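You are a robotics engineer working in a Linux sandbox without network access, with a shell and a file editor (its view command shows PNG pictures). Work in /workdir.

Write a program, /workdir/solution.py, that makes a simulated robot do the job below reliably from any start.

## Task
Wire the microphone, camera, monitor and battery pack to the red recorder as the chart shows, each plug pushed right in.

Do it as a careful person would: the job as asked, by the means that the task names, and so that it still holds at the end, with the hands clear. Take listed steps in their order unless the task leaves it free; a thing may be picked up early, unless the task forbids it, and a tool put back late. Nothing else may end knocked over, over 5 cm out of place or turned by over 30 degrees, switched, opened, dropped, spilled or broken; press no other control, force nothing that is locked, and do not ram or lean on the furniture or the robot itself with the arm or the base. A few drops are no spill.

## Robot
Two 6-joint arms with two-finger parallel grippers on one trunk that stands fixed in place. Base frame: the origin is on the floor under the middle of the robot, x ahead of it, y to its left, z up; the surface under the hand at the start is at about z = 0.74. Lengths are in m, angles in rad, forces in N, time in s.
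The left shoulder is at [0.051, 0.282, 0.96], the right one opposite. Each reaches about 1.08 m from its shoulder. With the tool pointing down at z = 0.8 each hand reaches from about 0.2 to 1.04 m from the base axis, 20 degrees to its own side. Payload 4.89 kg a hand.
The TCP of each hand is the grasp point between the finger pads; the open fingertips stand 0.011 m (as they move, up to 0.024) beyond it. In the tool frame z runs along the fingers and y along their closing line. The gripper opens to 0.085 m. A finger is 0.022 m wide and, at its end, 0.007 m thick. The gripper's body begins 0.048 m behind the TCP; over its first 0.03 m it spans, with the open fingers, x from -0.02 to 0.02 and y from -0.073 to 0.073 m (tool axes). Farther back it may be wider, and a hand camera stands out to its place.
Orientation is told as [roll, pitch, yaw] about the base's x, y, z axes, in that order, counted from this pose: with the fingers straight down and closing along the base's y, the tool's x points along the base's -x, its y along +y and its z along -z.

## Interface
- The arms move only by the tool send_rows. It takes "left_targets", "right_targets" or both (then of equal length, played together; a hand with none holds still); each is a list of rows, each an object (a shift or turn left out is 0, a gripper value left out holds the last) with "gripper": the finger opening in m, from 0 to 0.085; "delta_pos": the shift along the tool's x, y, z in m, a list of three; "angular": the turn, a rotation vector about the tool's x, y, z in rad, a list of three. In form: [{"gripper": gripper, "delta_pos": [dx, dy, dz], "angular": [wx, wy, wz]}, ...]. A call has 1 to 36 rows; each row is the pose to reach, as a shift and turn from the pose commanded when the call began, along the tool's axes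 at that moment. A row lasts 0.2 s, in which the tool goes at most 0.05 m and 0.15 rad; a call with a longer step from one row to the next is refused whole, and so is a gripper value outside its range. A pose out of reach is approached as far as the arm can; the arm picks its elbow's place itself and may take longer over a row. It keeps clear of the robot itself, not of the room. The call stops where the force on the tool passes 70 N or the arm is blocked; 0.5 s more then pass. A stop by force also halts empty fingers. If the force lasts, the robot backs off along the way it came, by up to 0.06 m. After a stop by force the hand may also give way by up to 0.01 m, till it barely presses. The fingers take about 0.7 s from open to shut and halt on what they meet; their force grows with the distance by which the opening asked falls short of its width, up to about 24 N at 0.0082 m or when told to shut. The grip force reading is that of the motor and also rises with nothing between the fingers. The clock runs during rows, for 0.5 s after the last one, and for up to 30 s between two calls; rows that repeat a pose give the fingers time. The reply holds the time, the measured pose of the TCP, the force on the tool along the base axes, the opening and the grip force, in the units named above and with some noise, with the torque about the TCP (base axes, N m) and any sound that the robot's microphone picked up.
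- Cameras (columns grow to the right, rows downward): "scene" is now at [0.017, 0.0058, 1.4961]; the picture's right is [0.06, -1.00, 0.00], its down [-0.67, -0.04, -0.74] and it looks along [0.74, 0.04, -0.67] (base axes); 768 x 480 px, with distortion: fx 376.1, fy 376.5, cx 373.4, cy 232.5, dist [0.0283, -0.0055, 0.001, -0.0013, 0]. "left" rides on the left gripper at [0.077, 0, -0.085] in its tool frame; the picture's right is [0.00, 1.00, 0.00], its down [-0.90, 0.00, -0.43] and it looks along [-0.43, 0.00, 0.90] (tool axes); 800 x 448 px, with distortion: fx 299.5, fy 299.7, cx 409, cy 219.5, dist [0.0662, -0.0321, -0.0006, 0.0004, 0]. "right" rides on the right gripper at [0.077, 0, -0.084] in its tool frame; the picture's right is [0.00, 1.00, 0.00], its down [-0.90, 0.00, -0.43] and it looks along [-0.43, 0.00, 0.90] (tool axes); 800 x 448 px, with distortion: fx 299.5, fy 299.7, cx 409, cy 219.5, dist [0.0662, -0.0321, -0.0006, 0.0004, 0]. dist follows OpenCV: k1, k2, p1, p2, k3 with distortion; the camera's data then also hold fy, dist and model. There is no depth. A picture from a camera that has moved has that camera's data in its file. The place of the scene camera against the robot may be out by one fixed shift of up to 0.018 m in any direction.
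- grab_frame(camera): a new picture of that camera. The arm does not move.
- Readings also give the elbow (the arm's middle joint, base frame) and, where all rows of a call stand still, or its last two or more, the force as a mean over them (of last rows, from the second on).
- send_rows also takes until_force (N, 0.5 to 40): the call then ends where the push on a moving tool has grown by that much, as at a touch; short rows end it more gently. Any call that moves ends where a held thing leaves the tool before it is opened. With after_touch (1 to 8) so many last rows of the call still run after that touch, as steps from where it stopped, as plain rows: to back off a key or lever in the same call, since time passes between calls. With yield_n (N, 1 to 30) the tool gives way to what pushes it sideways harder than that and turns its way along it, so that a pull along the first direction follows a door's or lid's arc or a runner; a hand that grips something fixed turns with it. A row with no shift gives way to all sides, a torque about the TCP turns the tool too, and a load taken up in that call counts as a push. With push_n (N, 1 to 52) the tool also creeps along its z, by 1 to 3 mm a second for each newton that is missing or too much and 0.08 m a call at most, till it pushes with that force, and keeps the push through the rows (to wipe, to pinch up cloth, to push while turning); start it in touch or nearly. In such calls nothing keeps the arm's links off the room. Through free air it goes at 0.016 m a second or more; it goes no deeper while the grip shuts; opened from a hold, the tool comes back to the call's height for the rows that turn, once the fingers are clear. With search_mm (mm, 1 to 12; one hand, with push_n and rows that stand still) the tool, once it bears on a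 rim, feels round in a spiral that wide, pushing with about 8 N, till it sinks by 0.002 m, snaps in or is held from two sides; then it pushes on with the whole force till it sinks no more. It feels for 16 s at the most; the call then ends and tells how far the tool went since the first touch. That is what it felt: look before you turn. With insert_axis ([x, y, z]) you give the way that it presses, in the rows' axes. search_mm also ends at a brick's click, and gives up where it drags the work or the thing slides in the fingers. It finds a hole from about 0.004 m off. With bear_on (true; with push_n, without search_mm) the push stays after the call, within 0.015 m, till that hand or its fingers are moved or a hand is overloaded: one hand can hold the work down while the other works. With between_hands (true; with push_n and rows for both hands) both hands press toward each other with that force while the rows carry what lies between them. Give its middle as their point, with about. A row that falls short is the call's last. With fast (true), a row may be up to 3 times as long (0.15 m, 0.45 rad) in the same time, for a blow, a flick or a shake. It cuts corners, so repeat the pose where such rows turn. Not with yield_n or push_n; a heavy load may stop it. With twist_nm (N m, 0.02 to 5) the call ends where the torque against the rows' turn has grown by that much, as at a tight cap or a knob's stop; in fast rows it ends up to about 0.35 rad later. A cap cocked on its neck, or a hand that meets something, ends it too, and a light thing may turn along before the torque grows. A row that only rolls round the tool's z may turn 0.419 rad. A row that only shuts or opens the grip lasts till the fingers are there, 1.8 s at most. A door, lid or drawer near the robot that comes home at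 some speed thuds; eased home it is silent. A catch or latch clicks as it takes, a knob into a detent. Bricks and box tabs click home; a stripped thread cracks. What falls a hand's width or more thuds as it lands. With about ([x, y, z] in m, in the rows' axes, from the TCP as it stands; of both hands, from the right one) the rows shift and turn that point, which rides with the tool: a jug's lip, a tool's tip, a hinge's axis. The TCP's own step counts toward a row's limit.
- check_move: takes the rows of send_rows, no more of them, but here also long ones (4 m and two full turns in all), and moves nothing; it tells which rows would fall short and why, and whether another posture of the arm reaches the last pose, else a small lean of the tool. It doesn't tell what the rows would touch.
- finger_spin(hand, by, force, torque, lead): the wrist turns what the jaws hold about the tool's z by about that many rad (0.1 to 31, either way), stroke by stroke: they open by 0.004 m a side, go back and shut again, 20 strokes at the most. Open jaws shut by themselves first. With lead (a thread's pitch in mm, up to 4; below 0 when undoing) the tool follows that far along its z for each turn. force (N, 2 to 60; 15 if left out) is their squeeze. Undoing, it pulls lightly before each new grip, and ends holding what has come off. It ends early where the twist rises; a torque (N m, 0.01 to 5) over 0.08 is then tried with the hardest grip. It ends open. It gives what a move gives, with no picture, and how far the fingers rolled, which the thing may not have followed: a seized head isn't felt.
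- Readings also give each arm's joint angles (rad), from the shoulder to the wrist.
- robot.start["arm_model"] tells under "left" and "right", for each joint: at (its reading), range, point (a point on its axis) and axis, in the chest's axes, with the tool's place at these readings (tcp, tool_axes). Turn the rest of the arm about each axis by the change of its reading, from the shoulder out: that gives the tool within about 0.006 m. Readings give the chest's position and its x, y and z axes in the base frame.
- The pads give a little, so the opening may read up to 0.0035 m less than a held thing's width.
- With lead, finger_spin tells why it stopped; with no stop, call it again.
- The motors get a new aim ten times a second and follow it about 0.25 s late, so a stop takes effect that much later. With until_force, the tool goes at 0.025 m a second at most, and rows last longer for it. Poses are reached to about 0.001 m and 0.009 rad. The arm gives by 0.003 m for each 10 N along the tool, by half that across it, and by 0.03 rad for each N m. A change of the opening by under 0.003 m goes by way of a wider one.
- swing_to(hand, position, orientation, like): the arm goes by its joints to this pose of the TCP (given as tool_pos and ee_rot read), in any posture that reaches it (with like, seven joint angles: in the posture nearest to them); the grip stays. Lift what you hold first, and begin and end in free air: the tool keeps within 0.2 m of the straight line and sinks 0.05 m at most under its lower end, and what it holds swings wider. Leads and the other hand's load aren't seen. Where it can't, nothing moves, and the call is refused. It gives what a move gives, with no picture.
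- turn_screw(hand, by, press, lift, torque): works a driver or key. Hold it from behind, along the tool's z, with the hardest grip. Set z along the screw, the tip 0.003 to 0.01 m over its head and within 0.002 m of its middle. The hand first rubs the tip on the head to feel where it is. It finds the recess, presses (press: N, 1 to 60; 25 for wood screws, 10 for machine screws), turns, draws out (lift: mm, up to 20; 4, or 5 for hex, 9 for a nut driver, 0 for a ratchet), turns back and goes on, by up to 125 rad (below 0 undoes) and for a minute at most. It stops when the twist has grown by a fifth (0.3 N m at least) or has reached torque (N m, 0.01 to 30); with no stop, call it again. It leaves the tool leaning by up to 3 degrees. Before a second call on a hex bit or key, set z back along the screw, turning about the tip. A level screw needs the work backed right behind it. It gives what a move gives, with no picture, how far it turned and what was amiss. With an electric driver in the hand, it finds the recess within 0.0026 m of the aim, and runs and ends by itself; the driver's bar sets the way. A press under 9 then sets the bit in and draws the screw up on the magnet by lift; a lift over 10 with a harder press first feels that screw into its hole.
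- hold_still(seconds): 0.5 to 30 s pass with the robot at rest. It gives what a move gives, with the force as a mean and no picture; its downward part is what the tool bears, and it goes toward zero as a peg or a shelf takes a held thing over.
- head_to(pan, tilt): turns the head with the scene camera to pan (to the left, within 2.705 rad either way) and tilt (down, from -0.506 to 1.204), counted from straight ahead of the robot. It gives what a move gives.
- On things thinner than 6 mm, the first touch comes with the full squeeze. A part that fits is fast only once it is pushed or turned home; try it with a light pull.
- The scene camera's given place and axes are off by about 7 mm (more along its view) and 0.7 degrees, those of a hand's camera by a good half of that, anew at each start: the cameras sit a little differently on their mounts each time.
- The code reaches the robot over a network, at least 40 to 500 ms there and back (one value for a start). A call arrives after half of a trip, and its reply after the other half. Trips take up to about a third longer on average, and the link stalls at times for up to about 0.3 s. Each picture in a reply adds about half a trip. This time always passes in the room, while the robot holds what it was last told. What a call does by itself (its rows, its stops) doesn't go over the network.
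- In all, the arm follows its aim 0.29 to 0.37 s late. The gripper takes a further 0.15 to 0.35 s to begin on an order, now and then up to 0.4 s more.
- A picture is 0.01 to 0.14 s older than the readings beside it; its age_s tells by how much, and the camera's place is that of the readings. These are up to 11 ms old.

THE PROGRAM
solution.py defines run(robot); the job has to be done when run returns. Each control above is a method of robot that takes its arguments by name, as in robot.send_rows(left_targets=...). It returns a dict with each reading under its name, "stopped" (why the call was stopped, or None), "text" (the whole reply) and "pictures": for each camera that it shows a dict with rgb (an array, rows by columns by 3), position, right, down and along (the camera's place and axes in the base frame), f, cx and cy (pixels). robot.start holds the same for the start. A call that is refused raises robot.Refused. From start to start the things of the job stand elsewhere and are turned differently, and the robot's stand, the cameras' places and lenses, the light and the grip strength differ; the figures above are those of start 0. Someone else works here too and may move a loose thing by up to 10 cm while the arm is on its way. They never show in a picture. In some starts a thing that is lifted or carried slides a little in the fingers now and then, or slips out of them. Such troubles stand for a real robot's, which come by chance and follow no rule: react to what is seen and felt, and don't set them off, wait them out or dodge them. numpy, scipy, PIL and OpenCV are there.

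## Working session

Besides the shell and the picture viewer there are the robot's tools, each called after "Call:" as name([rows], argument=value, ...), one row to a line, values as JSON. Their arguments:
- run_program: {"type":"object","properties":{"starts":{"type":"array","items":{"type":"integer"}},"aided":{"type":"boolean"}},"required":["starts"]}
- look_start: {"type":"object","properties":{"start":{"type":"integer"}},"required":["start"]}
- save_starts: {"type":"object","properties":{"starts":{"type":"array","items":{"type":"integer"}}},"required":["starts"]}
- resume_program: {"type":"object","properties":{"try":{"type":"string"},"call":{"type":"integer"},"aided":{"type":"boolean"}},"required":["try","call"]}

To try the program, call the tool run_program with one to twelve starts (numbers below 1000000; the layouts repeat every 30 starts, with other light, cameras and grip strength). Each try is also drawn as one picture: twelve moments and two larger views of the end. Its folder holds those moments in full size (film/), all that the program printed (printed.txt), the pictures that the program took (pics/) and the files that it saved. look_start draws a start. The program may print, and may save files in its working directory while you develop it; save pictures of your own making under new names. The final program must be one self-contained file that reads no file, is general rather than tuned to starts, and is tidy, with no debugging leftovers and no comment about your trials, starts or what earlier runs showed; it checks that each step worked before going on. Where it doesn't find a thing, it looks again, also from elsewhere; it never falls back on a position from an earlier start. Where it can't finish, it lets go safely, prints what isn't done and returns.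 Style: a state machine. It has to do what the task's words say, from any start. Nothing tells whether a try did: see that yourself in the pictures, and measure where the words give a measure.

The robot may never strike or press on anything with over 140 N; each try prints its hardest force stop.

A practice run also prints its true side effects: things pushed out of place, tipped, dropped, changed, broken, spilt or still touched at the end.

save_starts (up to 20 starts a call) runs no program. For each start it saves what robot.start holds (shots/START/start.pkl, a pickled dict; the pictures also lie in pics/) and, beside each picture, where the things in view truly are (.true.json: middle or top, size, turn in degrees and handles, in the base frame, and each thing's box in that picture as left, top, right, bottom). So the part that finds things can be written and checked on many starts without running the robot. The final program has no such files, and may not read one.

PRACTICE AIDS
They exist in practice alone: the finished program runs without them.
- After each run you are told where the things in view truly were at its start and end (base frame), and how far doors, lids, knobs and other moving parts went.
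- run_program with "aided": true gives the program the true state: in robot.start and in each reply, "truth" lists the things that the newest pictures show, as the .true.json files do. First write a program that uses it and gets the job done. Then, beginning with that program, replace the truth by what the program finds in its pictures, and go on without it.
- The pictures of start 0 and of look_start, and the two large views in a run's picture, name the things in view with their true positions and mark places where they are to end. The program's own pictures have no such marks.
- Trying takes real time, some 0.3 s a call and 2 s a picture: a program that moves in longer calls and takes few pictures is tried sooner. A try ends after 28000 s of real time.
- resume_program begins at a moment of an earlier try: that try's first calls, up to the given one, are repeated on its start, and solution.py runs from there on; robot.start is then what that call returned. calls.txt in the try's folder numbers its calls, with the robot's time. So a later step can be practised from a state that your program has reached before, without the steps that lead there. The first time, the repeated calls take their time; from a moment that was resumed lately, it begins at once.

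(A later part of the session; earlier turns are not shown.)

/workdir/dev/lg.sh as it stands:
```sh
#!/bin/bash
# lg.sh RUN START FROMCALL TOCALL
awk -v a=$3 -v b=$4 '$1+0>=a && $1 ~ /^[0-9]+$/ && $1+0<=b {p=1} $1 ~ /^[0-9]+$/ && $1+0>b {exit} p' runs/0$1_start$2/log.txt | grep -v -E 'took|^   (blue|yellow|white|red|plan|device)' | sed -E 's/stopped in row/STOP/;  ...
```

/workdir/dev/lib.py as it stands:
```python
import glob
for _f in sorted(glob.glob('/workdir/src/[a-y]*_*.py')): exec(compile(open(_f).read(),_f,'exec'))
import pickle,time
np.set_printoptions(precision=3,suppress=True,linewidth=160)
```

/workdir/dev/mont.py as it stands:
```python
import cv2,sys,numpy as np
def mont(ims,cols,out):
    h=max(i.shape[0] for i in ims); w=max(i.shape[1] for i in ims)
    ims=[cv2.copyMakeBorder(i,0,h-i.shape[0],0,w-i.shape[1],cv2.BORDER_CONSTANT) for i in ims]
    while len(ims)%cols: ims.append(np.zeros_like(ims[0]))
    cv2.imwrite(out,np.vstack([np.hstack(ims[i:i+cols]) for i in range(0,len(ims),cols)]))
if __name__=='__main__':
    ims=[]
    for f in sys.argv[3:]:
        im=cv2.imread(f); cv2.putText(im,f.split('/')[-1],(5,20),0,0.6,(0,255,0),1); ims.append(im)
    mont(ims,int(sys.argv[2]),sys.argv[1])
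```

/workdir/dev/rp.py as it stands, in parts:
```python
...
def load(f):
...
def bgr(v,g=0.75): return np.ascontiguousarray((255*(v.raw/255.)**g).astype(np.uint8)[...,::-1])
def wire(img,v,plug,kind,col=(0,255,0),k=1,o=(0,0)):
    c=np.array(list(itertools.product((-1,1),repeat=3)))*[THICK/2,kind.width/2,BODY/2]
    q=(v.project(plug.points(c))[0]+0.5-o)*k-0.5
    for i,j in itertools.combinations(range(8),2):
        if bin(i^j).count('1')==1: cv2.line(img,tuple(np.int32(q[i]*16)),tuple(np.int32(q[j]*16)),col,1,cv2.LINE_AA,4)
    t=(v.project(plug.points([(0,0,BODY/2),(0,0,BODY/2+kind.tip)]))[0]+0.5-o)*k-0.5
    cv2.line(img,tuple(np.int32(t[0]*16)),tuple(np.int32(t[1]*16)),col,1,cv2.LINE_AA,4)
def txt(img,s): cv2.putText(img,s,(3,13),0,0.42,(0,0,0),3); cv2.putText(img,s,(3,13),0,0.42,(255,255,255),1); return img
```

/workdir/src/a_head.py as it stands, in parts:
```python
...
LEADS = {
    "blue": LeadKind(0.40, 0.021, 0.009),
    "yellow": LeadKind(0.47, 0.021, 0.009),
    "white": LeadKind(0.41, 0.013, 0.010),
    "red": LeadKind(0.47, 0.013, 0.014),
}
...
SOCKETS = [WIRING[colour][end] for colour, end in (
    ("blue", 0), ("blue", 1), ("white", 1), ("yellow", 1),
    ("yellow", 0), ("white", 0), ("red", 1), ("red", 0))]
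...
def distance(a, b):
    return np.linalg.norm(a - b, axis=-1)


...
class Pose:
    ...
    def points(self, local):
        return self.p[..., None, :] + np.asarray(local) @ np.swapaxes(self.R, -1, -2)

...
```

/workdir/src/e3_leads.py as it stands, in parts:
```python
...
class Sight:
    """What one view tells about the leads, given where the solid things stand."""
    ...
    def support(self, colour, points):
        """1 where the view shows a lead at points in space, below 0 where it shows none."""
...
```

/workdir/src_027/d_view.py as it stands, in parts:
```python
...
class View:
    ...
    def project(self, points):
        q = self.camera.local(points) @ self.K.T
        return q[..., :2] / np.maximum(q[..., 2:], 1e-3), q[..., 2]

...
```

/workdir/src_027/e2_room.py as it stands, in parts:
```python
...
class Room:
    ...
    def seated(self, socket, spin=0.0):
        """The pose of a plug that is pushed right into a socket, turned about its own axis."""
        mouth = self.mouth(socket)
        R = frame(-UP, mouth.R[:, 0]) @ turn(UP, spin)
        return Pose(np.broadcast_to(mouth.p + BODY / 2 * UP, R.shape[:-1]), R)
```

View /workdir/view/a.png

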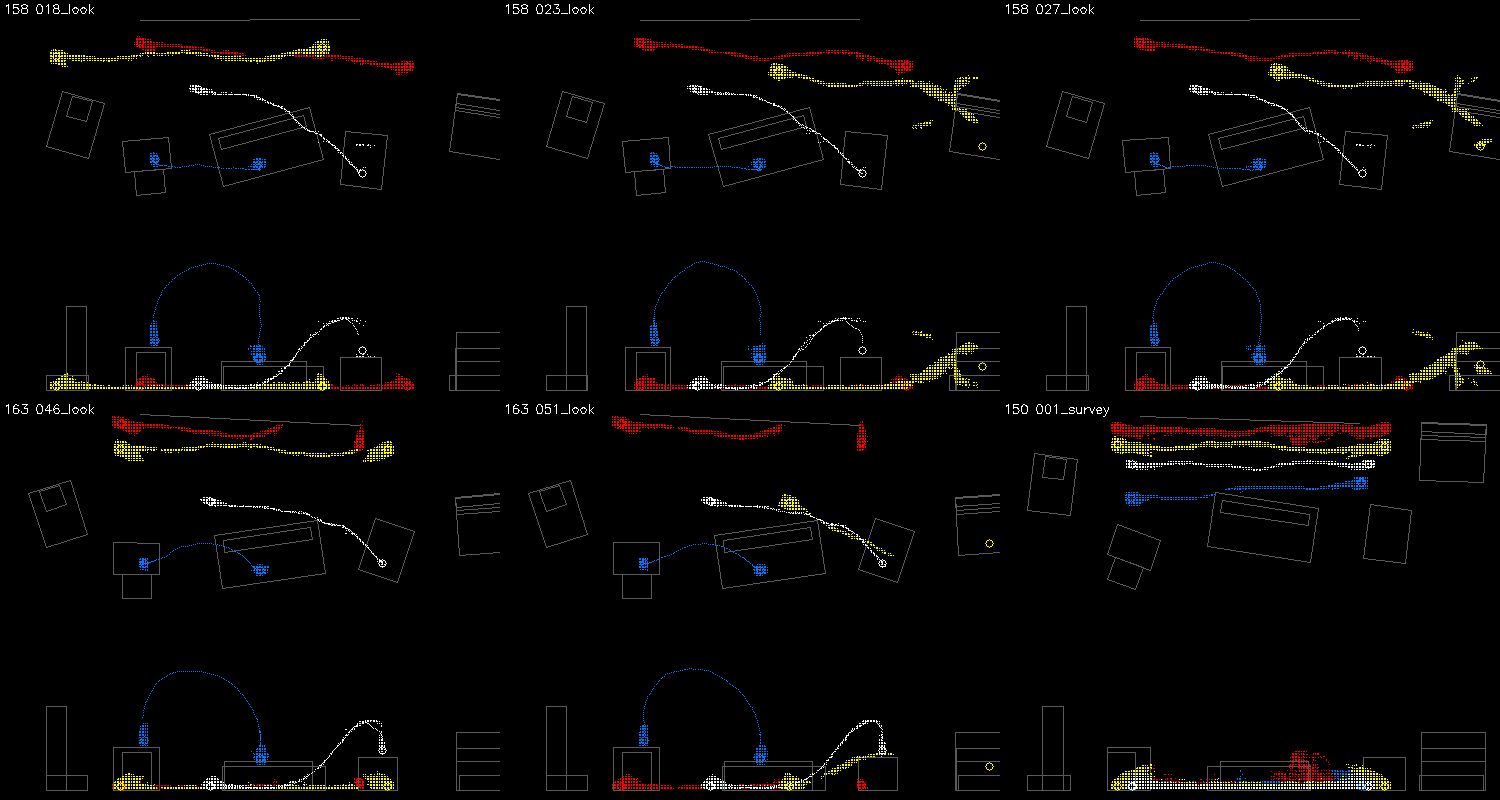

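```bash
cd /workdir; dev/lg.sh 28 168 60 72; echo; dev/lg.sh 28 168 150 190; dev/lg.sh 28 168 220 232;  dev/lg.sh 28 168 272 276; grep "^   white" runs/028_start168/log.txt | sed -n 4,10p; python3 dev/cl.py 28:168:16:21:25:30:35 28:156:43
```

```text
60 l n1 p[801 161 768] F[-0 1 -0] T0.02 w235 
61 l n1 p[801 161 768] F[-0 -0 -0] T0.04 w269 
62 l n1 until=5 p[801 162. 768] F[0 0 -0] T0.04 w269 STOP 1: 
63 l n1 p[801 161 768] F[-0 0 -0] T0.03 w232 
64 l n1 p[801 161 768] F[0. -0 -0] T0.05 w269 
65 l n1 until=5 p[801 161 768] F[0 0 1] T0.02 w269 STOP 1: 
66 l n1 p[801 161 768] F[0 -0 0] T0.01 w234 
67 l n2 p[801 160 796] F[0 -0 0] T0.02 w234 
== aim (call 67)
68 l n12 until=3 p[774 205 996] F[-0 -0 0.] T0.04 w230 
69 l n4 p[751 211 992] F[-0 -0 -0] T0.03 w230 
70 l n3 until=3 p[731. 199. 915] F[-0 1. 0] T0.02 w230 
 inhand err [-0 -1 0] mouth moved [-0 -0 0.]
== insert (call 71)
72 l n2 until=5 p[729 196. 861] F[-0 0. 0] T0.04 w230 

150 r n2 until=5 p[799 -165 768] F[0 -0 0] T0.02 w220 
151 r n1 p[799 -165 769] F[0 0 0] T0.00 w133 
152 r n2 p[800 -165 798] F[-0 -0 -0] T0.05 w133 
== aim (call 152)
153 r n17 until=3 p[599 -266 897] F[1 -0 0] T0.04 w133 
 inhand err [0 -0 -0] mouth moved [0 0 0.]
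== insert (call 154)
155 r n2 until=5 p[602 -265 844] F[-0 0 -0] T0.01 w133 
156 r n2 p[601. -266 845] F[-0 0 0] T0.05 w133 
157 r n5 push_=16 searc=4 p[599 -266 826] F[-0 -0 0] T0.03 w128 SNAP STOP 5: sank
== let_go (call 157)
158 r n1 p[599 -266 826] F[0 0 -0] T0.02 w227 
159 r n2 p[575 -272 842] F[0 0 0] T0.02 w231 
160 r n5 until=3 p[588 -270 986] F[-0 -0 -0] T0.04 w231 
161 r n10 p[756 -216 1010] F[-0 -0 -0] T0.04 w228 
== look (call 161)
162 r n1 p[756 -216 1010] F[0 0 -1.] T0.05 w000 
163 l n7 p[755 220 1007] F[0 -0 0] T0.04 w000 
166 l n17 p[877 301 1012] F[0 -0 0] T0.04 w000 
169 l n12 p[638. 171. 1020] F[-0 0 0] T0.03 w000 
== choose (call 171)
== take (call 171)
172 l n6 p[578 361 1031] F[0 0 0] T0.04 w000 
173 r n15 p[751 -155. 1009] F[-0 -0 0] T0.05 w000 
174 r n8 until=3 p[764 -133 856] F[-0 0 0] T0.02 w000 
175 r n1 p[764 -133 856] F[-0 -0 0] T0.02 w150 
177 r n2 p[761. -138 840] F[-1. 0. 0] T0.02 w150 
178 r n2 until=5 p[756. -143 821] F[0 -0 -0] T0.02 w150 
179 r n1 p[756. -143 821] F[-0 0 -0] T0.05 w109 
180 r n1 until=3 p[757. -142 815] F[-0 1. -0] T0.05 w113 
181 r n1 p[756 -142 815] F[1 -0 -0] T0.02 w034 
182 r n2 p[756 -142. 845] F[-0 0 0] T0.03 w034 
== lay_down (call 182)
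183 r n12 until=3 p[800 -145 931] F[-1 -0 -0] T0.02 w034 STOP 4: 
184 r n4 until=6.9293765408776995 p[755 -141 846] F[-0 0. -1] T0.06 w034 
TROUBLE a move was stopped: STOP 4: 
== recover (call 184)
185 r n2 until=3 p[756. -143 842] F[0 0 0] T0.03 w034 
186 r n1 until=4 p[756 -144 822.] F[0 0 0] T0.03 w034 
187 r n1 p[756 -144 822.] F[0 -0 -1] T0.05 w159 
188 l n7 p[757 221 1009] F[0. 0 0] T0.05 w000 
189 r n2 p[764 -136 849] F[-0 0 -0] T0.02 w159 
190 r n1 until=5 p[772 -129 877] F[0 -0 -0] T0.05 w159 
220 r n2 until=5 p[888. -150 769] F[0 -0 -1.] T0.02 w340 
221 r n1 p[888. -150 769] F[0. 0 1] T0.01 w220 
222 r n2 p[886. -150 798] F[-0 -0 -0] T0.07 w220 
== aim (call 222)
223 r n14 until=3 p[876 -248 994] F[1 0 0] T0.04 w220 
224 r n8 p[870 -305 998] F[-0 0 -0] T0.01 w220 
225 r n7 until=3 p[866 -368 863] F[0 1 -0] T0.02 w220 
 inhand err [-1 1. 0] mouth moved [-0 -1 0.]
== insert (call 226)
227 r n2 until=6 p[867 -367 810] F[-0 0 0] T0.02 w220 
228 r n2 p[866 -368 811] F[-0 -0 -0] T0.04 w220 
229 r n5 push_=16 searc=4 p[863. -370 797] F[-1 0 7] T0.31 w211 [[-0.0034, -0.0026, -0.0057]]
230 r n5 push_=20 searc=4 p[860 -366 790] F[-0 -0 3] T0.07 w206 STOP 5: sank
231 r n3 p[861 -365 816] F[-0 -0 -0] T0.01 w206 
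232 r n3 p[866. -369 811] F[0 0. -0] T0.06 w206 
272 r n1 until=3 p[834 -186 768] F[1 0 0] T0.03 w260 STOP 1: 
273 r n1 p[834. -186 768] F[0 -0 0.] T0.04 w231 
274 r n1 p[834. -186 768] F[0 -0 0] T0.02 w268 
275 r n1 until=5 p[834 -186 768] F[0 -0 0] T0.03 w264 STOP 1: 
276 r n1 p[834 -186 768] F[0 -0 0] T0.03 w228 
   white 1031 in 0 [([797.0, -176.0, 746.0], 0, 0, [-2.0, 0.0, -0.0]), ([832.0, 276.0, 747.0], -1, 0, [-0.0, 2.0, -1.0])]
   white 297 in 0 [([800.0, 40.0, 750.0], 0, 0, [0.0, 2.0, -4.0]), ([786.0, -61.0, 749.0], -11, 0, [14.0, 103.0, -3.0])]
   white 668 in 0 [([811.0, 27.0, 749.0], 10, 0, [-1.0, 2.0, -3.0])]
   white 584 in 0 [([810.0, 27.0, 750.0], 0, 0, [-0.0, 2.0, -4.0])]
   white 692 in 0 [([811.0, 27.0, 747.0], 1, 1, [-1.0, 2.0, -1.0]), ([635.0, -258.0, 813.0], -52, 3, [-12.0, -2.0, 5.0])]
   white 949 in 0 [([804.0, -40.0, 747.0], -1, 0, [-0.0, -0.0, -1.0]), ([584.0, -271.0, 817.0], -47, 4, [1.0, -0.0, -1.0])]
   white 543 in 0 [([804.0, -40.0, 747.0], 0, 0, [-1.0, 0.0, -1.0]), ([779.0, -152.0, 747.0], 2, 0, [24.0, 112.0, -1.0])]
```

View /workdir/view/a.png

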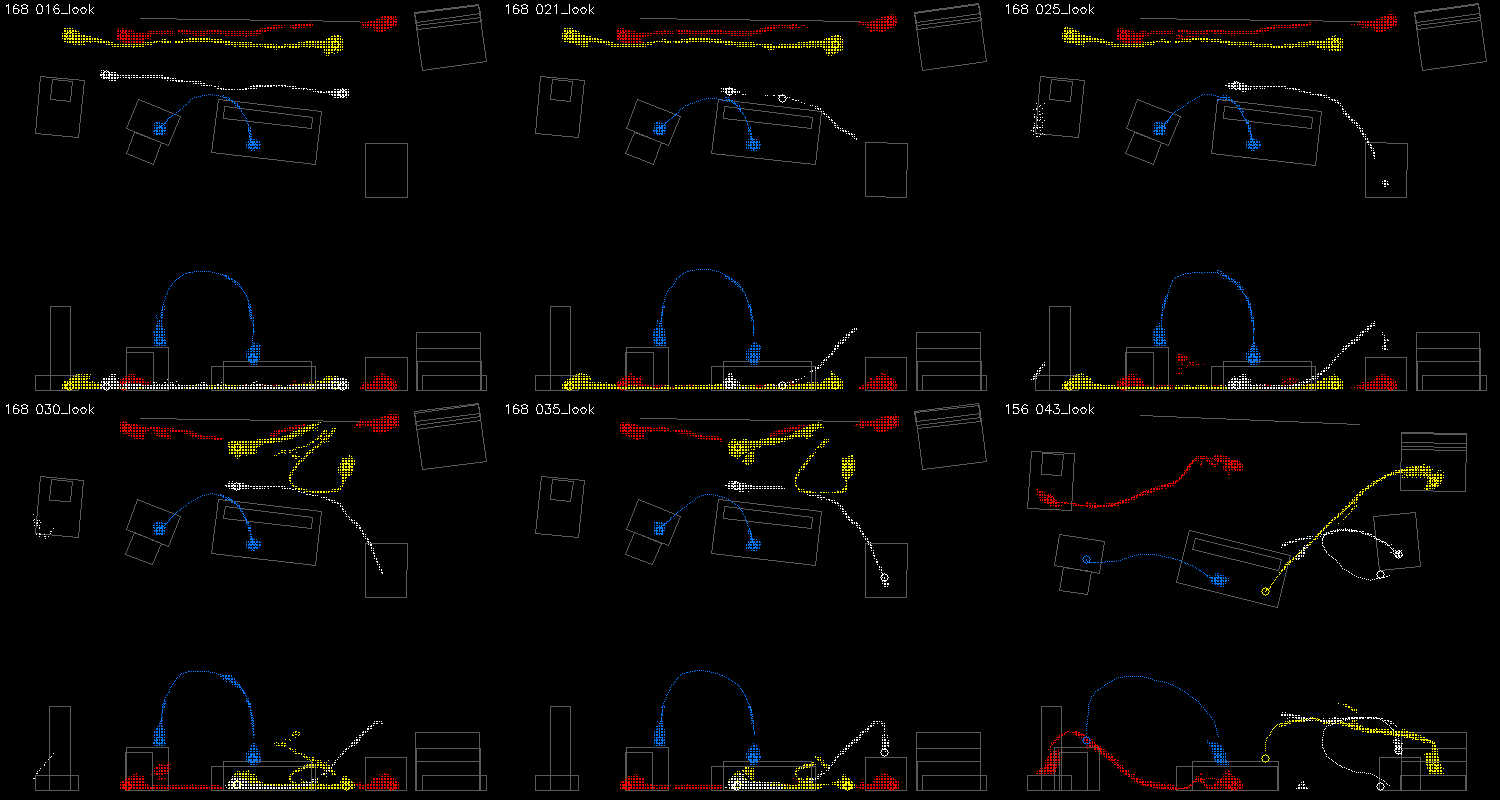

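```bash
cd /workdir; cat > dev/ins.py <<'EOF'
import glob,re,sys,numpy as np
rows=[]
for f in sorted(sum((glob.glob(f'runs/0{r}_*/log.txt') for r in sys.argv[1:]),[])):
    st=None; L=open(f).read().split('\n')
    for i,l in enumerate(L):
        if l.startswith('   plan'): plan=l
        if 'inhand err' in l: err=l.split('err')[1].split('mouth')[0].strip()
        if l.startswith('== insert'):
            blk=[]
            for k in L[i+1:]:
                if 'insert took' in k: break
                blk.append(k)
            p=re.match(r'   plan (\w+) (\w+) \w+ plug in (\w+).*pitch (\d+) roll (-?\d+).* w (\S+)',plan)
            w=float(re.search(r' w(0\.\d+)',blk[0])[1]) if blk and ' w0' in blk[0] else 0; n=sum('push_' in b for b in blk); ok=any('SNAP' in b for b in blk)
            rows.append((p[2],p[3],int(p[4]),int(p[5]),float(p[6]),w,n,ok,err,f[5:8]+':'+f[14:17],blk[0].split()[0]))
import collections
for flat in (1,0):
    C=collections.defaultdict(list)
    for r in rows:
        if (r[0] in('blue','yellow'))==flat and r[6]: C[r[4],round(r[5]*2000)/2].append(r[6] if r[7] else 'X')
    for k in sorted(C): print(flat,k,''.join(map(str,C[k])))
for r in rows:
    if not r[7] or r[6]>2: print(r)
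EOF
python3 dev/ins.py 27 28
```

```text
1 (0.013, 12.5) 11X
1 (0.013, 13.0) 11111
1 (0.013, 13.5) 1
1 (0.021, 20.5) 111
1 (0.021, 21.0) 11111111111111111111111113111X1111
1 (0.021, 21.5) 11111111111X4111111111111114112111111X1X11X
1 (0.021, 22.0) 111111XX111X2
1 (0.021, 22.5) 421
1 (0.021, 23.0) XX
1 (0.021, 23.5) X
0 (0.013, 12.5) 111111XX1
0 (0.013, 13.0) 1111111X111111111X121131111111111111111XX113111111111XX12
0 (0.013, 13.5) 12111111X111111X111111
('red', 'microphone', 55, 0, 0.013, 0.0131, 4, False, '[ 0.4  0.3 -0.8]', '027:122', '327')
('blue', 'camera', 45, -6, 0.021, 0.0217, 4, False, '[-0.9 -0.5  3.1]', '027:125', '61')
('blue', 'camera', 55, -6, 0.021, 0.0214, 4, True, '[-0.4 -1.   4.4]', '027:125', '98')
('yellow', 'recorder', 35, -12, 0.021, 0.023, 4, False, '[-1.5 -0.1 -1.8]', '027:127', '195')
('white', 'battery', 65, 0, 0.013, 0.013, 4, False, '[-2.  -0.3  0.8]', '027:134', '198')
('red', 'recorder', 55, 0, 0.013, 0.0134, 4, False, '[-0.8 -0.3  1.1]', '027:137', '521')
('blue', 'camera', 55, -12, 0.021, 0.0234, 4, False, '[-1.  -1.2  3.3]', '027:139', '152')
('white', 'recorder', 45, 0, 0.013, 0.013, 3, True, '[-2.  -0.1  1.6]', '027:139', '244')
('yellow', 'recorder', 45, -6, 0.021, 0.0219, 4, False, '[-3.3  0.5  2.2]', '028:150', '237')
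('blue', 'camera', 65, 12, 0.021, 0.0224, 4, True, '[-0.7  0.5  1.2]', '028:151', '77')
('yellow', 'monitor', 55, 12, 0.021, 0.0222, 4, False, '[-2.  -0.4 -0.8]', '028:155', '130')
('blue', 'camera', 55, -6, 0.021, 0.0217, 4, True, '[ 0.  -0.3 -0.7]', '028:156', '197')
('red', 'recorder', 55, 6, 0.013, 0.0131, 4, False, '[2.4 0.5 0.3]', '028:156', '397')
('red', 'recorder', 65, 6, 0.013, 0.013, 4, False, '[ 1.8  0.2 -0.8]', '028:156', '449')
('yellow', 'recorder', 45, 0, 0.013, 0.0127, 4, False, '[-0.   0.1  0.8]', '028:156', '540')
('yellow', 'monitor', 35, -6, 0.021, 0.0212, 3, True, '[-1.   0.   5.8]', '028:157', '203')
('yellow', 'recorder', 45, -12, 0.021, 0.0212, 0, False, '[-1.6  0.2 14. ]', '028:157', '266')
('red', 'microphone', 55, 6, 0.013, 0.0134, 4, False, '[ 0.3  0.4 -1.2]', '028:157', '335')
('red', 'microphone', 55, 6, 0.013, 0.0131, 3, True, '[-0.3  0.5  0. ]', '028:157', '470')
('blue', 'camera', 55, -12, 0.021, 0.022, 0, False, '[-0.4 -3.1 12.9]', '028:163', '274')
('yellow', 'monitor', 25, 0, 0.021, 0.021, 4, False, '[-1.9 -0.1  2.2]', '028:163', '404')
('yellow', 'monitor', 35, 6, 0.021, 0.0217, 4, False, '[-2.7  0.8  1.8]', '028:163', '752')
('blue', 'camera', 55, -12, 0.021, 0.023, 4, False, '[-0.5 -1.1  0.6]', '028:168', '72')
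('yellow', 'monitor', 55, 6, 0.021, 0.022, 4, False, '[-1.3  1.   0.2]', '028:168', '227')
('yellow', 'monitor', 55, 12, 0.021, 0.023, 0, False, '[-1.2  0.5  0.1]', '028:168', '283')
('white', 'battery', 45, 0, 0.013, 0.0127, 0, False, '[-8.  -0.2 -5.1]', '028:168', '314')
('white', 'battery', 65, 12, 0.013, 0.0131, 0, False, '[-0.3  0.4 -0.3]', '028:168', '412')
('white', 'battery', 45, 0, 0.013, 0.0132, 4, False, '[-2.1 -0.1  1.3]', '028:168', '475')
('white', 'battery', 65, -6, 0.013, 0.0132, 4, False, '[-2.5 -0.3  2.2]', '028:168', '619')
('white', 'battery', 65, -6, 0.013, 0.0127, 4, False, '[-0.1  0.5 -2.1]', '028:168', '667')
('yellow', 'recorder', 35, 6, 0.021, 0.0217, 4, False, '[-0.6 -0.3  2.3]', '028:171', '343')
('white', 'recorder', 25, 0, 0.013, 0.0126, 4, False, '[ 0.9 -0.2  1.7]', '028:171', '586')
('blue', 'camera', 65, -12, 0.021, 0.0213, 0, False, '[-5.2 -1.3 19.2]', '028:176', '180')
('blue', 'camera', 65, -6, 0.021, 0.0215, 4, False, '[-1.   0.2  2.7]', '028:176', '211')
```

```bash
cd /workdir; cat > /tmp/sp.py <<'EOF'
exec(open('dev/lib.py').read()); exec(open('dev/rp.py').read())
out=[]
for d in sys.argv[1:]:
  for f in sorted(glob.glob(f'runs/{d}/*_look.pkl'))[::3]:
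    b,a,V=load(f)
    if len(V)<6: continue
    sc=a['scene']; S=[Sight(v,sc.room) for v in V[:6]]
    for s in SOCKETS:
        T=np.array([t['centre'] for v in V for t in v.truth if t['name']==s.colour+' plug']).reshape(-1,3); P=sc.room.seated(s)
        true=len(T) and distance(T,P.p).min()<0.012
        e=[x.support(s.colour,P.points([(0,0,z) for z in np.arange(-0.035,0.006,0.005)])).mean() for x in S]
        out.append((str(s),bool(true),round(sum(e),2),d[4:]+f[-13:-9]))
pickle.dump(out,open(f'/tmp/sp_{sys.argv[1]}.pkl','wb'))
EOF
(python3 /tmp/sp.py 028_start150 028_start157 028_start168 028_start171 & python3 /tmp/sp.py 028_start156 028_start158 028_start163 028_start176; wait); python3 - <<'EOF'
import pickle,glob,numpy as np
O=sum((pickle.load(open(f,'rb')) for f in glob.glob('/tmp/sp_*.pkl')),[])
for s in sorted({o[0] for o in O}):
    t=sorted(o[2] for o in O if o[0]==s and o[1]); e=sorted(o[2] for o in O if o[0]==s and not o[1])
    print(s,'| full',len(t),np.round(t[:6],1),'| empty',len(e),np.round(np.percentile(e,[0,50,90,100]),1))
EOF
```

```text
blue plug in camera OUT | full 40 [1.8 1.8 1.9 1.9 2.4 2.5] | empty 10 [-1.5 -0.9 -0.9 -0.6]
blue plug in recorder CAMERA | full 49 [1.7 1.8 2.2 2.2 2.3 2.4] | empty 1 [-1.2 -1.2 -1.2 -1.2]
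red plug in microphone OUT | full 10 [2.5 2.6 2.6 2.9 3.2 3.2] | empty 40 [-1.5 -1.  -0.9 -0.9]
red plug in recorder MIC | full 10 [0.3 0.4 0.6 0.7 0.8 1. ] | empty 40 [0.4 0.6 0.7 0.8]
white plug in battery OUT | full 37 [-0.9 -0.7 -0.6 -0.2 -0.2  0. ] | empty 13 [-0.9 -0.8 -0.4  1. ]
white plug in recorder POWER | full 19 [-0.4 -0.2  0.1  0.2  0.3  0.3] | empty 31 [-1.5 -1.2 -0.9 -0.6]
yellow plug in monitor IN | full 21 [1.9 3.2 3.5 3.5 3.8 4.2] | empty 29 [-1.5 -1.2 -0.2  1.1]
yellow plug in recorder SCREEN | full 24 [0.1 0.1 1.4 1.6 2.5 2.5] | empty 26 [-1.5 -1.4 -1.2 -0.7]
```

```bash
cd /workdir; cat > dev/ih.py <<'EOF'
# in-hand views at aim: RUN:START:CALL
exec(open('dev/lib.py').read()); exec(open('dev/rp.py').read())
def aimfile(r,s,call):
    n=None
    for l in open(f'runs/{int(r):03d}_start{s}/log.txt'):
        if 'aim took' in l: n=int(l.split()[-1])
        if l.startswith(f'{call} t'): break
    return glob.glob(f'runs/{int(r):03d}_start{s}/{n:03d}_aim.pkl')[0]
if __name__=='__main__':
  ims=[]
  for arg in sys.argv[1:]:
    b,a,V=load(aimfile(*arg.split(':'))); v=V[0]; m=a['move']; P=v.tool@m.grasp.held; c=np.int32(v.project(P.p[None])[0][0]); o=c-[62,62]
    im=cv2.resize(bgr(v,0.7)[o[1]:o[1]+124,o[0]:o[0]+124],None,fx=3,fy=3,interpolation=cv2.INTER_CUBIC); wire(im,v,P,LEADS[m.colour],k=3,o=o)
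    ims.append(txt(im,arg+f' w{v.opening*1000:.1f} r{np.degrees(m.grasp.roll):.0f}'))
  mont(ims,4,'view/a.png')
EOF
python3 dev/ih.py 28:150:237 28:155:130 28:157:266 28:163:274 28:168:72 28:168:227 28:171:343 28:176:211 28:176:180 28:156:397 28:157:335 28:171:586
```

```text
(no output)
```

View /workdir/view/a.png

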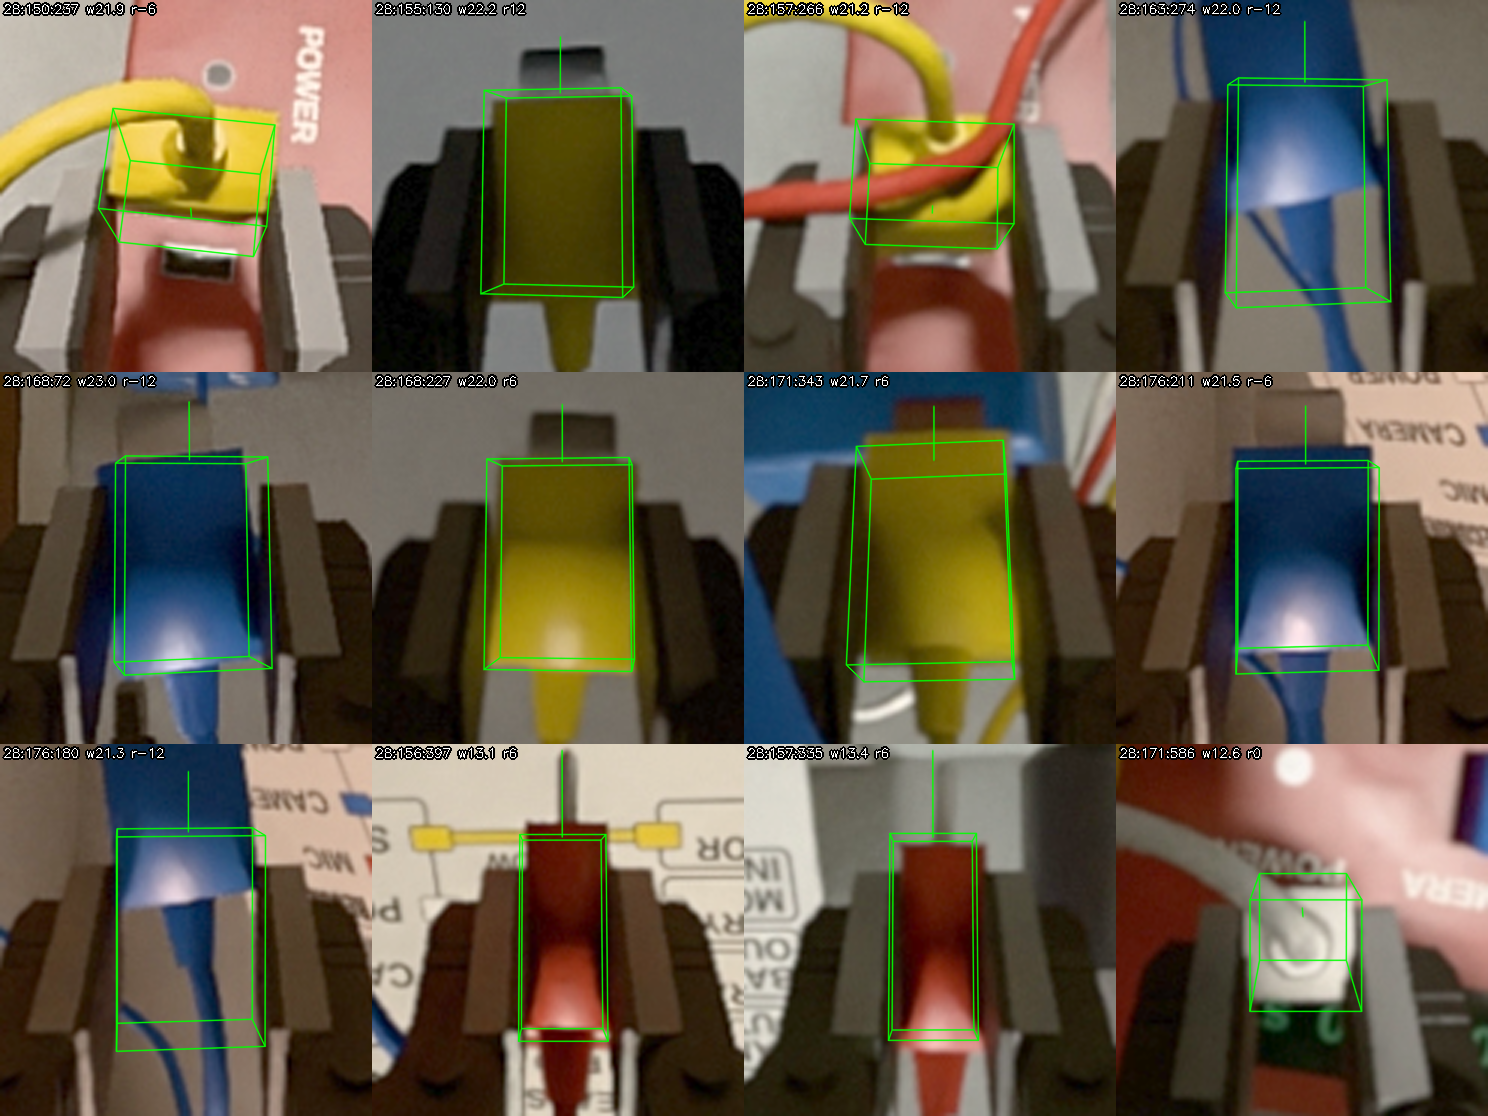

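```bash
cd /workdir; l(){ echo "-- $1"; dev/lg.sh 28 $1 $2 $3 | grep -v "^==\|TROUBLE"; }; l 156 396 407; l 156 448 458; l 155 131 140; l 171 344 353; l 176 212 221; l 150 238 247; l 157 336 345
```

```text
-- 156
397 l n2 until=5 p[631 -31 833] F[-0 -0 -0] T0.03 w131 
398 l n2 p[629 -29 834] F[0 0. -0] T0.02 w131 
399 l n5 push_=16 searc=4 p[627 -30 819] F[1 0 2] T0.06 w131 STOP 5: sank
400 l n5 push_=20 searc=4 p[626. -28 819.] F[0 2 8] T0.13 w127 [[-0.0013, 0.0022, -0.0003]]
401 l n2 p[625 -28 835] F[-0 -0 -0] T0.04 w127 
402 l n2 p[629 -30 835] F[-0 0 -0] T0.03 w127 
403 l n2 p[629 -30 834] F[0 0 -0] T0.02 w127 
404 l n5 push_=16 searc=6 p[625 -28 818] F[0 0. 1] T0.09 w127 STOP 5: sank
405 l n5 push_=20 searc=6 p[624 -29 817] F[-2 -1. 7] T0.08 w127 [[-0.0004, -0.0008, -0.0007]]
406 l n2 p[625 -28 836] F[-0 -0 -1.] T0.04 w127 
407 l n7 until=3 p[578 12 988] F[-0 0 0.] T0.04 w127 
-- 156
449 r n2 until=6 p[628 -24. 831] F[-0 -0 -0] T0.06 w130 
450 r n2 p[629 -26 831] F[-0 -0 -0] T0.02 w130 
451 r n2 p[628 -26 830] F[0 -0 0] T0.04 w130 
452 r n5 push_=16 searc=4 p[628. -27 811] F[0 -0 2] T0.04 w130 STOP 5: sank
453 r n5 push_=20 searc=4 p[626 -28 810] F[0 0. 1] T0.16 w130 STOP 5: sank
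454 r n3 p[627 -29 832] F[0 -3 -10] T0.38 w130 
455 r n3 p[628 -25 835.] F[-0 0 0] T0.04 w132 
456 r n2 p[629. -26 831.] F[0. 0. -0] T0.02 w132 
457 r n5 push_=16 searc=6 p[629. -22 812] F[0 0 1] T0.02 w129 STOP 5: sank
458 r n5 push_=20 searc=6 p[629 -21 810] F[0 0 0] T0.15 w129 STOP 5: sank
-- 155
131 r n2 p[840. -356. 811] F[-0 0 -0] T0.06 w222 
132 r n5 push_=16 searc=4 p[841 -347 788] F[-0 0 1] T0.03 w206 STOP 5: sank
133 r n5 push_=20 searc=4 p[847 -344. 788] F[-4. -0 7] T0.19 w206 [[0.0066, 0.003, 0]]
134 r n3 p[848 -345 813] F[-0 0 -1] T0.00 w206 
135 r n4 p[840 -354 811] F[-2 3 0] T0.25 w206 
136 r n2 p[839 -354 811] F[-2 4 1.] T0.40 w206 
137 r n2 p[839 -356 811.] F[-2 2 0] T0.30 w206 
138 r n5 push_=16 searc=6 p[837 -353 791] F[-1 -0 1] T0.08 w214 STOP 5: sank
139 r n5 push_=20 searc=6 p[834 -346 791] F[-4. -2 8] T0.31 w214 [[-0.0026, 0.0069, -0.0002]]
140 r n3 p[833 -345 812] F[0 -0 -0] T0.04 w214 
-- 171
344 r n2 p[692 -66 833] F[0. -0 0] T0.05 w217 
345 r n2 p[691 -67 832] F[-0 0 0] T0.01 w217 
346 r n5 push_=16 searc=4 p[692 -62 821] F[0 -1 1.] T0.13 w212 STOP 5: sank
347 r n5 push_=20 searc=4 p[690 -62 820] F[3 3 7.] T0.28 w212 [[-0.0023, 0.0001, -0.0011]]
348 r n2 p[688 -63 829] F[2 3 -9] T0.35 w212 
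349 r n2 p[693 -68 837] F[0 -1. -0] T0.03 w212 
350 r n2 p[692 -67 833] F[0. -0 0] T0.01 w212 
351 r n2 p[692 -67 832] F[0 -0 -0] T0.03 w212 
352 r n5 push_=16 searc=6 p[690 -66 821] F[-2. 10 7] T0.26 w212 [[-0.0024, 0.0012, -0.0055]]
353 r n5 push_=20 searc=6 p[683 -66 818] F[3 -1 8] T0.16 w207 [[-0.0068, 0.0001, -0.0027]]
-- 176
212 l n2 p[800 203 859] F[0 0 -0] T0.02 w215 
213 l n2 p[801. 201 858] F[-0 0. 0.] T0.05 w215 
214 l n2 p[801 202 859] F[-0 0 -0] T0.04 w215 
215 l n5 push_=16 searc=4 p[797 199 851] F[-2 0. 5] T0.15 w207 [[-0.0024, -0.0034, -0.0029]]
216 l n5 push_=20 searc=4 p[799 202 839] F[0 -0 1] T0.05 w207 STOP 5: sank
217 l n3 p[799 202 864] F[-0 0. -0] T0.03 w207 
218 l n2 p[800 202. 859] F[-0 -0 0.] T0.04 w207 
219 l n5 push_=16 searc=6 p[796 209 840.] F[-3 -2 9] T0.19 w207 [[-0.0033, 0.0074, 0.0001]]
220 l n5 push_=20 searc=6 p[801. 215 840] F[-1 2 6] T0.12 w207 [[0.0046, 0.0062, 0]]
221 l n2 p[801 214 860] F[-0 0 0.] T0.01 w207 
-- 150
238 r n2 p[694 -114 831] F[-0 -0 0] T0.01 w219 
239 r n5 push_=16 searc=4 p[697 -119 820] F[2 1 7.] T0.35 w208 [[0.0031, -0.0049, -0.0053]]
240 r n5 push_=20 searc=4 p[696 -127 811] F[1. 0 1] T0.05 w208 STOP 5: sank
241 r n3 p[696 -127 836] F[0 -0 0.] T0.04 w208 
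242 r n2 p[695. -113. 830] F[0 0. 0] T0.02 w208 
243 r n2 p[694 -114 832.] F[0 0 -1] T0.04 w208 
244 r n2 p[694 -113 831] F[0 0 -0] T0.05 w208 
245 r n5 push_=16 searc=6 p[691 -110 810] F[-2 -3 9.] T0.12 w208 [[-0.0034, 0.0032, 0]]
246 r n5 push_=20 searc=6 p[693 -103. 810] F[-1 1 8] T0.14 w208 [[0.0018, 0.0073, -0.0001]]
247 r n3 p[692 -103 833] F[0. -0 0] T0.02 w208 
-- 157
336 r n2 p[776 221 816] F[0 -0 -0] T0.04 w134 
337 r n2 p[776 222 816.] F[-0 -1 0] T0.03 w134 
338 r n5 push_=16 searc=4 p[771 220 796] F[0 -0 1] T0.05 w134 STOP 5: sank
339 r n5 push_=20 searc=4 p[769 220 794] F[0 -1. 1] T0.07 w134 STOP 5: sank
340 r n3 p[770 220 820] F[1. 0 -13.] T0.67 w134 
341 r n3 p[773. 222 822] F[-7 -4 -2] T0.54 w134 
342 r n2 p[773 223 818] F[-11 -4 0] T0.51 w134 
343 r n2 p[776 221 814] F[-10 -4 -0] T0.46 w134 
344 r n5 push_=16 searc=6 p[771 224 883] F[0 -2 -1] T0.14 w132 [[-0.0048, 0.0032, 0.068]]
345 r n5 push_=20 searc=6 p[770. 219 803] F[-2 0. 0] T0.06 w132 [[-0.0018, -0.0056, -0.004]]
```

```bash
cd /workdir; cat >> dev/ins.py <<'EOF'
C=collections.defaultdict(list)
for r in rows:
    if r[6]: C[r[0] in('blue','yellow'),abs(r[3])].append(r[6] if r[7] else 'X')
for k in sorted(C): print('roll',k,''.join(map(str,C[k])))
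C=collections.defaultdict(list)
for r in rows:
    if r[6]: C[r[0] in('blue','yellow'),r[2]].append(r[6] if r[7] else 'X')
for k in sorted(C): print('pitch',k,''.join(map(str,C[k])))
for ok in (1,0):
    E=np.array([np.array(r[8].strip('[]').split(),float) for r in rows if r[6] and (r[7] and r[6]==1)==ok and r[8]]); print(ok,len(E),E.mean(0).round(1),E.std(0).round(1))
EOF
python3 dev/ins.py 27 28 | tail -22; l(){ echo "-- $1"; dev/lg.sh 28 $1 $2 $3 | grep -v "TROUBLE"; }; l 171 21 100
```

```text
('blue', 'camera', 65, -12, 0.021, 0.0213, 0, False, '[-5.2 -1.3 19.2]', '028:176', '180')
('blue', 'camera', 65, -6, 0.021, 0.0215, 4, False, '[-1.   0.2  2.7]', '028:176', '211')
roll (False, 0) 11X21111111X21X311111111111XX1
roll (False, 6) 1111111111111111111111111111XX1X13111111XX1121
roll (False, 12) 111111111111
roll (True, 0) 11111111111111111111111111111111X111111X1111111
roll (True, 6) 1111111111X4111111111X1111114131111111XXX1X
roll (True, 12) 111111XX141X12X212
pitch (False, 25) X
pitch (False, 35) 111
pitch (False, 45) 11111111111113111111111111X111
pitch (False, 55) 111X111121X11111111XX13111112
pitch (False, 65) 11112111X11111111X111XX1
pitch (False, 75) 1
pitch (True, 25) 1111X11
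pitch (True, 35) 11111111X1111131XX1
pitch (True, 45) 1111111111X11111111111X1111111X1111111111
pitch (True, 55) 11111411X11111111X41111111X2X2
pitch (True, 65) 111114121X
pitch (True, 75) 1
1 162 [-0.2 -0.   0.5] [1.  0.5 1.6]
0 34 [-0.7 -0.1  1.5] [1.2 0.6 2.1]
-- 171
21 r n5 p[580 -358. 1029] F[-0 1 -0] T0.04 w000 
22 l n12 p[949 242 799] F[-0 -0 -0] T0.05 w000 
23 l n1 p[949 242 799] F[0 -0 0] T0.04 w221 
25 l n2 p[948 239 786] F[-0 -0 0] T0.04 w221 
26 l n2 p[950. 240 787] F[-1 -0 0] T0.03 w221 
27 l n2 p[950 239 786] F[-0 -0 0] T0.02 w221 
28 l n2 until=5 p[951 241 767] F[0 0 -0] T0.05 w221 
29 l n1 p[951 241 767] F[-1 0 1] T0.03 w129 
30 l n1 p[951 241 767] F[1. 0 0] T0.04 w129 
== lead_round (call 30)
31 r n16 p[968. -279 805.] F[0 0 -0] T0.05 w000 
32 r n1 p[967 -279 804] F[-0 0 -0] T0.02 w257 
34 r n2 p[967 -275 786] F[0. -0 0.] T0.02 w257 
35 r n2 p[964 -275 784] F[-0 -0 -0] T0.03 w257 
36 r n2 p[965 -276 785] F[0 -0 0] T0.04 w257 
37 r n2 until=5 p[968 -275 767.] F[0 -0 0] T0.04 w257 
38 r n1 p[968 -275 766] F[0 -0 -0] T0.03 w131 
39 l n1 until=3 p[951 230 768] F[-0 -0 -0] T0.04 w129 STOP 1: 
40 r n10 p[925 -265 768] F[-0 -0 -0] T0.09 w131 
41 r n12 p[923 -255. 766] F[0 -0 2] T0.08 w131 
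42 r n12 p[915 -241 765] F[1 -2 5] T0.06 w131 
43 r n6 p[912 -225 766] F[-0 -3 5.] T0.07 w131 
44 r n6 p[913 -212 766.] F[-1. -6. 5] T0.11 w131 
45 r n6 p[913 -195 766.] F[-0 -9 7] T0.26 w126 
46 r n6 p[913 -174 766] F[0 -9 7.] T0.30 w126 
47 r n6 p[909 -158. 768] F[-0 -2 -1] T0.10 w130 
48 r n2 p[912 -140 778] F[-0 -2 -1] T0.12 w130 
49 r n3 p[912 -109 779] F[-0 -3 -1] T0.16 w130 
50 r n3 p[912. -80 778] F[-0 -4. -1] T0.18 w130 
51 r n6 p[916. -107 777] F[-0 1. -0] T0.04 w130 
52 r n8 p[917 -136 772] F[-0 1 1] T0.04 w130 
53 r n11 p[915 -165 771.] F[-0 1 0] T0.02 w130 
54 r n5 p[916. -195 767] F[-0 0 -0] T0.04 w130 
55 r n1 p[915 -196 767] F[0 -0 0] T0.04 w232 
56 r n2 p[915 -196 798] F[0 0 0.] T0.02 w227 
57 r n1 until=4 p[914 -195 827] F[-0 -0 -1] T0.05 w227 
== hold_chart (call 57)
58 r n9 p[942 -95 829] F[0 0. -0] T0.04 w227 
59 r n1 p[943 -96 829] F[0 -0 0] T0.02 w001 
60 r n2 until=6 p[956 -80 801.] F[-0 0 0.] T0.06 w001 STOP 2: 
== draw_out (call 60)
61 l n1 p[952 240 769] F[-0 -1 -0] T0.06 w129 
62 l n11 p[935 235 767] F[1 1 1] T0.09 w129 
63 l n12 p[919 220 774] F[0 2 -2] T0.13 w129 
64 l n12 p[912 202 781.] F[2 2 -2] T0.12 w129 
65 l n6 p[909 185 782] F[-0 9 -4.] T0.42 w129 
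66 l n5 p[899 165 792] F[6. 16 -6] T0.46 w129 
67 l n3 p[880. 145 796] F[0 7 -2] T0.24 w129 STOP 3: the force on the tool passed its limit at 70 N (the readi
== recover (call 67)
68 l n18 until=3 p[880 141 806.] F[0 1 -2] T0.06 w129 STOP 1: 
69 l n1 until=8.914794548272354 p[879 146 797] F[0 -0 -2] T0.09 w129 
70 l n2 until=4 p[880 145 776] F[-1 0 1] T0.02 w129 STOP 2: 
71 l n1 p[881 144 775] F[-1. 0. 0] T0.03 w228 
72 r n2 p[933 -105 839] F[0 -0 0] T0.02 w001 
73 r n1 until=5 p[920. -113 863] F[0 -0 -0] T0.02 w001 
74 r n8 p[763 -236 1005] F[-0 0 -0] T0.04 w001 
75 l n2 p[882. 145 805] F[0 0 -0] T0.02 w228 
76 l n1 until=5 p[880 141 834] F[0. 0 -0] T0.04 w228 
77 l n7 p[762 204 1010] F[0 0 -0] T0.03 w228 
== survey (call 77)
78 l n1 p[762 203 1010] F[-0 -0 0] T0.04 w001 
79 l n5 p[683. 281 1019.] F[-0 0 1.] T0.02 w001 
82 l n12 p[781 200 1000] F[-0 0 -1] T0.01 w001 
85 l n12 p[800 140 999] F[0 0. 0.] T0.02 w001 
88 l n9 p[869 240 999] F[-0 0. -0] T0.02 w001 
91 l n8 p[820 320. 1000] F[1. 0 -0] T0.02 w001 
94 l n10 p[659 317 1001] F[-0 -0 -0] T0.04 w001 
 snags [('red', 'chart', array([210. , 134.7, 37. , 43]))]
== choose (call 96)
== take_caught (call 96)
97 r n5 p[580 -361 1028] F[-1 -0 0] T0.02 w001 
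98 l n10 p[874 140 806.] F[0 -0 -1.] T0.03 w001 
99 l n2 until=4 p[875 140 803] F[-0 0. 0] T0.04 w001 
100 l n1 p[875 140 803] F[-0 -0 0] T0.04 w218 
```

```bash
cd /workdir; l(){ echo "-- $1"; dev/lg.sh 28 $1 $2 $3 | grep -v "TROUBLE"; }; l 171 353 358; l 171 424 436; l 171 465 474; l 171 584 598; l 171 671 690; python3 dev/cl.py 28:171:29:34:39:44:48:70
```

```text
-- 171
353 r n5 push_=20 searc=6 p[683 -66 818] F[3 -1 8] T0.16 w207 [[-0.0068, 0.0001, -0.0027]]
354 r n2 p[683 -66 831] F[1 4 -8] T0.36 w207 
== recover (call 354)
355 r n18 until=3 p[682 -69 835] F[0 -0 0] T0.05 w207 STOP 1: 
356 r n1 until=4.969693845669907 p[683 -65 831] F[-0 -0 0] T0.05 w207 
357 r n3 until=4 p[683 -65. 826.] F[0 1 1] T0.04 w207 STOP 1: 
358 r n1 p[683 -65. 826] F[-0 0 -0] T0.01 w310 
-- 171
424 r n2 p[822 49. 797.] F[-0 -0 -0] T0.04 w130 
== aim (call 424)
425 r n10 until=3 p[812 -13 894] F[-0 -0 -2.] T0.06 w130 STOP 4: 
426 r n3 until=7.427188724235731 p[823 49 797] F[0 -0 0] T0.02 w130 
 inhand err mouth moved [0. 0. 0.]
== recover (call 426)
427 r n3 until=3 p[823 47 787] F[-0 -0 -1] T0.02 w130 
428 r n1 until=4 p[823. 50 767] F[-0 -0 0] T0.04 w130 
429 r n1 p[823. 50 767] F[-0 0 -0] T0.04 w229 
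430 l n8 p[762 180 1010] F[0 -0 0] T0.05 w002 
431 r n2 p[820 38 793] F[0 0 -0] T0.02 w229 
432 r n1 until=5 p[819 22 820] F[-0 0 -0] T0.03 w229 
433 r n10 until=4 p[771 -219 984] F[-0 -0 0.] T0.04 w229 
434 r n3 p[763 -258 1007.] F[0 0 -0] T0.03 w229 
== look (call 434)
435 r n1 p[763 -258 1007.] F[0 0 0] T0.02 w000 
436 l n2 p[763 181 1010] F[0 0 0] T0.04 w002 
-- 171
465 r n9 until=3 p[809 23 891] F[-0 -3 -3] T0.01 w130 STOP 3: 
466 r n3 until=13.533942395688745 p[822 51 803] F[0. 0. 0] T0.04 w130 
 inhand err mouth moved [0. 0. 0.]
== recover (call 466)
467 r n2 until=4 p[820 49 790] F[-0 1 0] T0.06 w130 
468 r n1 until=4 p[820 49 771] F[0 0. 0] T0.05 w130 STOP 1: 
469 r n1 p[820 49. 771] F[-0 0 -0] T0.04 w226 
470 l n8 p[764 183 1008] F[-0 0 -0] T0.05 w002 
471 r n2 p[813 31 793] F[0 1 0.] T0.03 w226 
472 r n1 until=6 p[809. 18 819] F[0 -0 -0] T0.01 w226 
473 r n9 until=5 p[828 -172 1001] F[-0 0 0] T0.03 w226 
474 r n5 p[764. -255 1010] F[0 0 0] T0.04 w226 
== look (call 474)
-- 171
584 r n4 until=5 p[712 -44 887] F[1. 0 0] T0.03 w126 
 inhand err [0 -0 1] mouth moved [0. 0. 0.]
== insert (call 585)
586 r n2 until=9 p[712 -46 834] F[0 0 0.] T0.05 w126 
587 r n2 p[712 -43 836] F[-0 -0 0] T0.01 w126 
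588 r n2 p[712 -44 835] F[-0 -0 0] T0.05 w126 
589 r n5 push_=16 searc=4 p[712 -44 829] F[0 -2 9] T0.15 w126 [[0.0001, -0.0001, -0.0001]]
590 r n5 push_=20 searc=4 p[712 -44 829] F[-1 -1 9] T0.14 w126 [[-0.0004, -0.0005, -0.0001]]
591 r n1 p[713 -45. 837] F[-0 -0 0] T0.01 w126 
592 r n2 p[711 -44 836] F[-1. 0 -0] T0.02 w126 
593 r n2 p[712 -44 835] F[0 0 -0] T0.01 w126 
594 r n5 push_=16 searc=6 p[719 -46 829] F[0 3 7.] T0.14 w126 [[0.0062, -0.0015, 0.0001]]
595 r n5 push_=20 searc=6 p[725 -47 829] F[-0 5 8] T0.20 w126 [[0.0062, -0.0012, -0.0001]]
596 r n1 p[724 -51 835] F[0 0. -0] T0.05 w126 
== recover (call 596)
597 r n13 until=5 p[829 81 799] F[0 -0 -0] T0.04 w126 
598 r n1 until=4 p[832 82 776.] F[-0 -0 -0] T0.05 w126 
-- 171
671 l n1 p[812 -114 769] F[0 0 -0] T0.02 w180 
672 l n1 until=3 p[812 -114 768] F[0 0 0] T0.05 w180 STOP 1: 
673 l n1 p[812 -114 769] F[0 -0 1] T0.05 w131 
674 l n2 p[812 -113 797] F[0 -0 0.] T0.04 w131 
== aim (call 674)
675 l n7 until=3 p[776 -99 1016] F[-0 -0 0] T0.05 w131 
676 l n12 p[646 77 1002] F[0 -0 -0] T0.05 w131 
677 l n12 until=3 p[752 357. 869] F[1 -2 -0] T0.11 w131 STOP 12: 
678 l n26 until=9.299206299209448 p[811 -114 798] F[0 1 0] T0.05 w131 
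 inhand err mouth moved [0. 0. 0.]
== recover (call 678)
679 l n2 until=3 p[812 -117 790] F[-0 0 0] T0.04 w131 
680 l n1 until=4 p[811 -114 769] F[0 0 0] T0.02 w131 
681 l n1 p[811 -114 769] F[0 -0 0] T0.04 w230 
682 r n11 p[764 -259 1011] F[-1. 0 -0] T0.03 w000 
```

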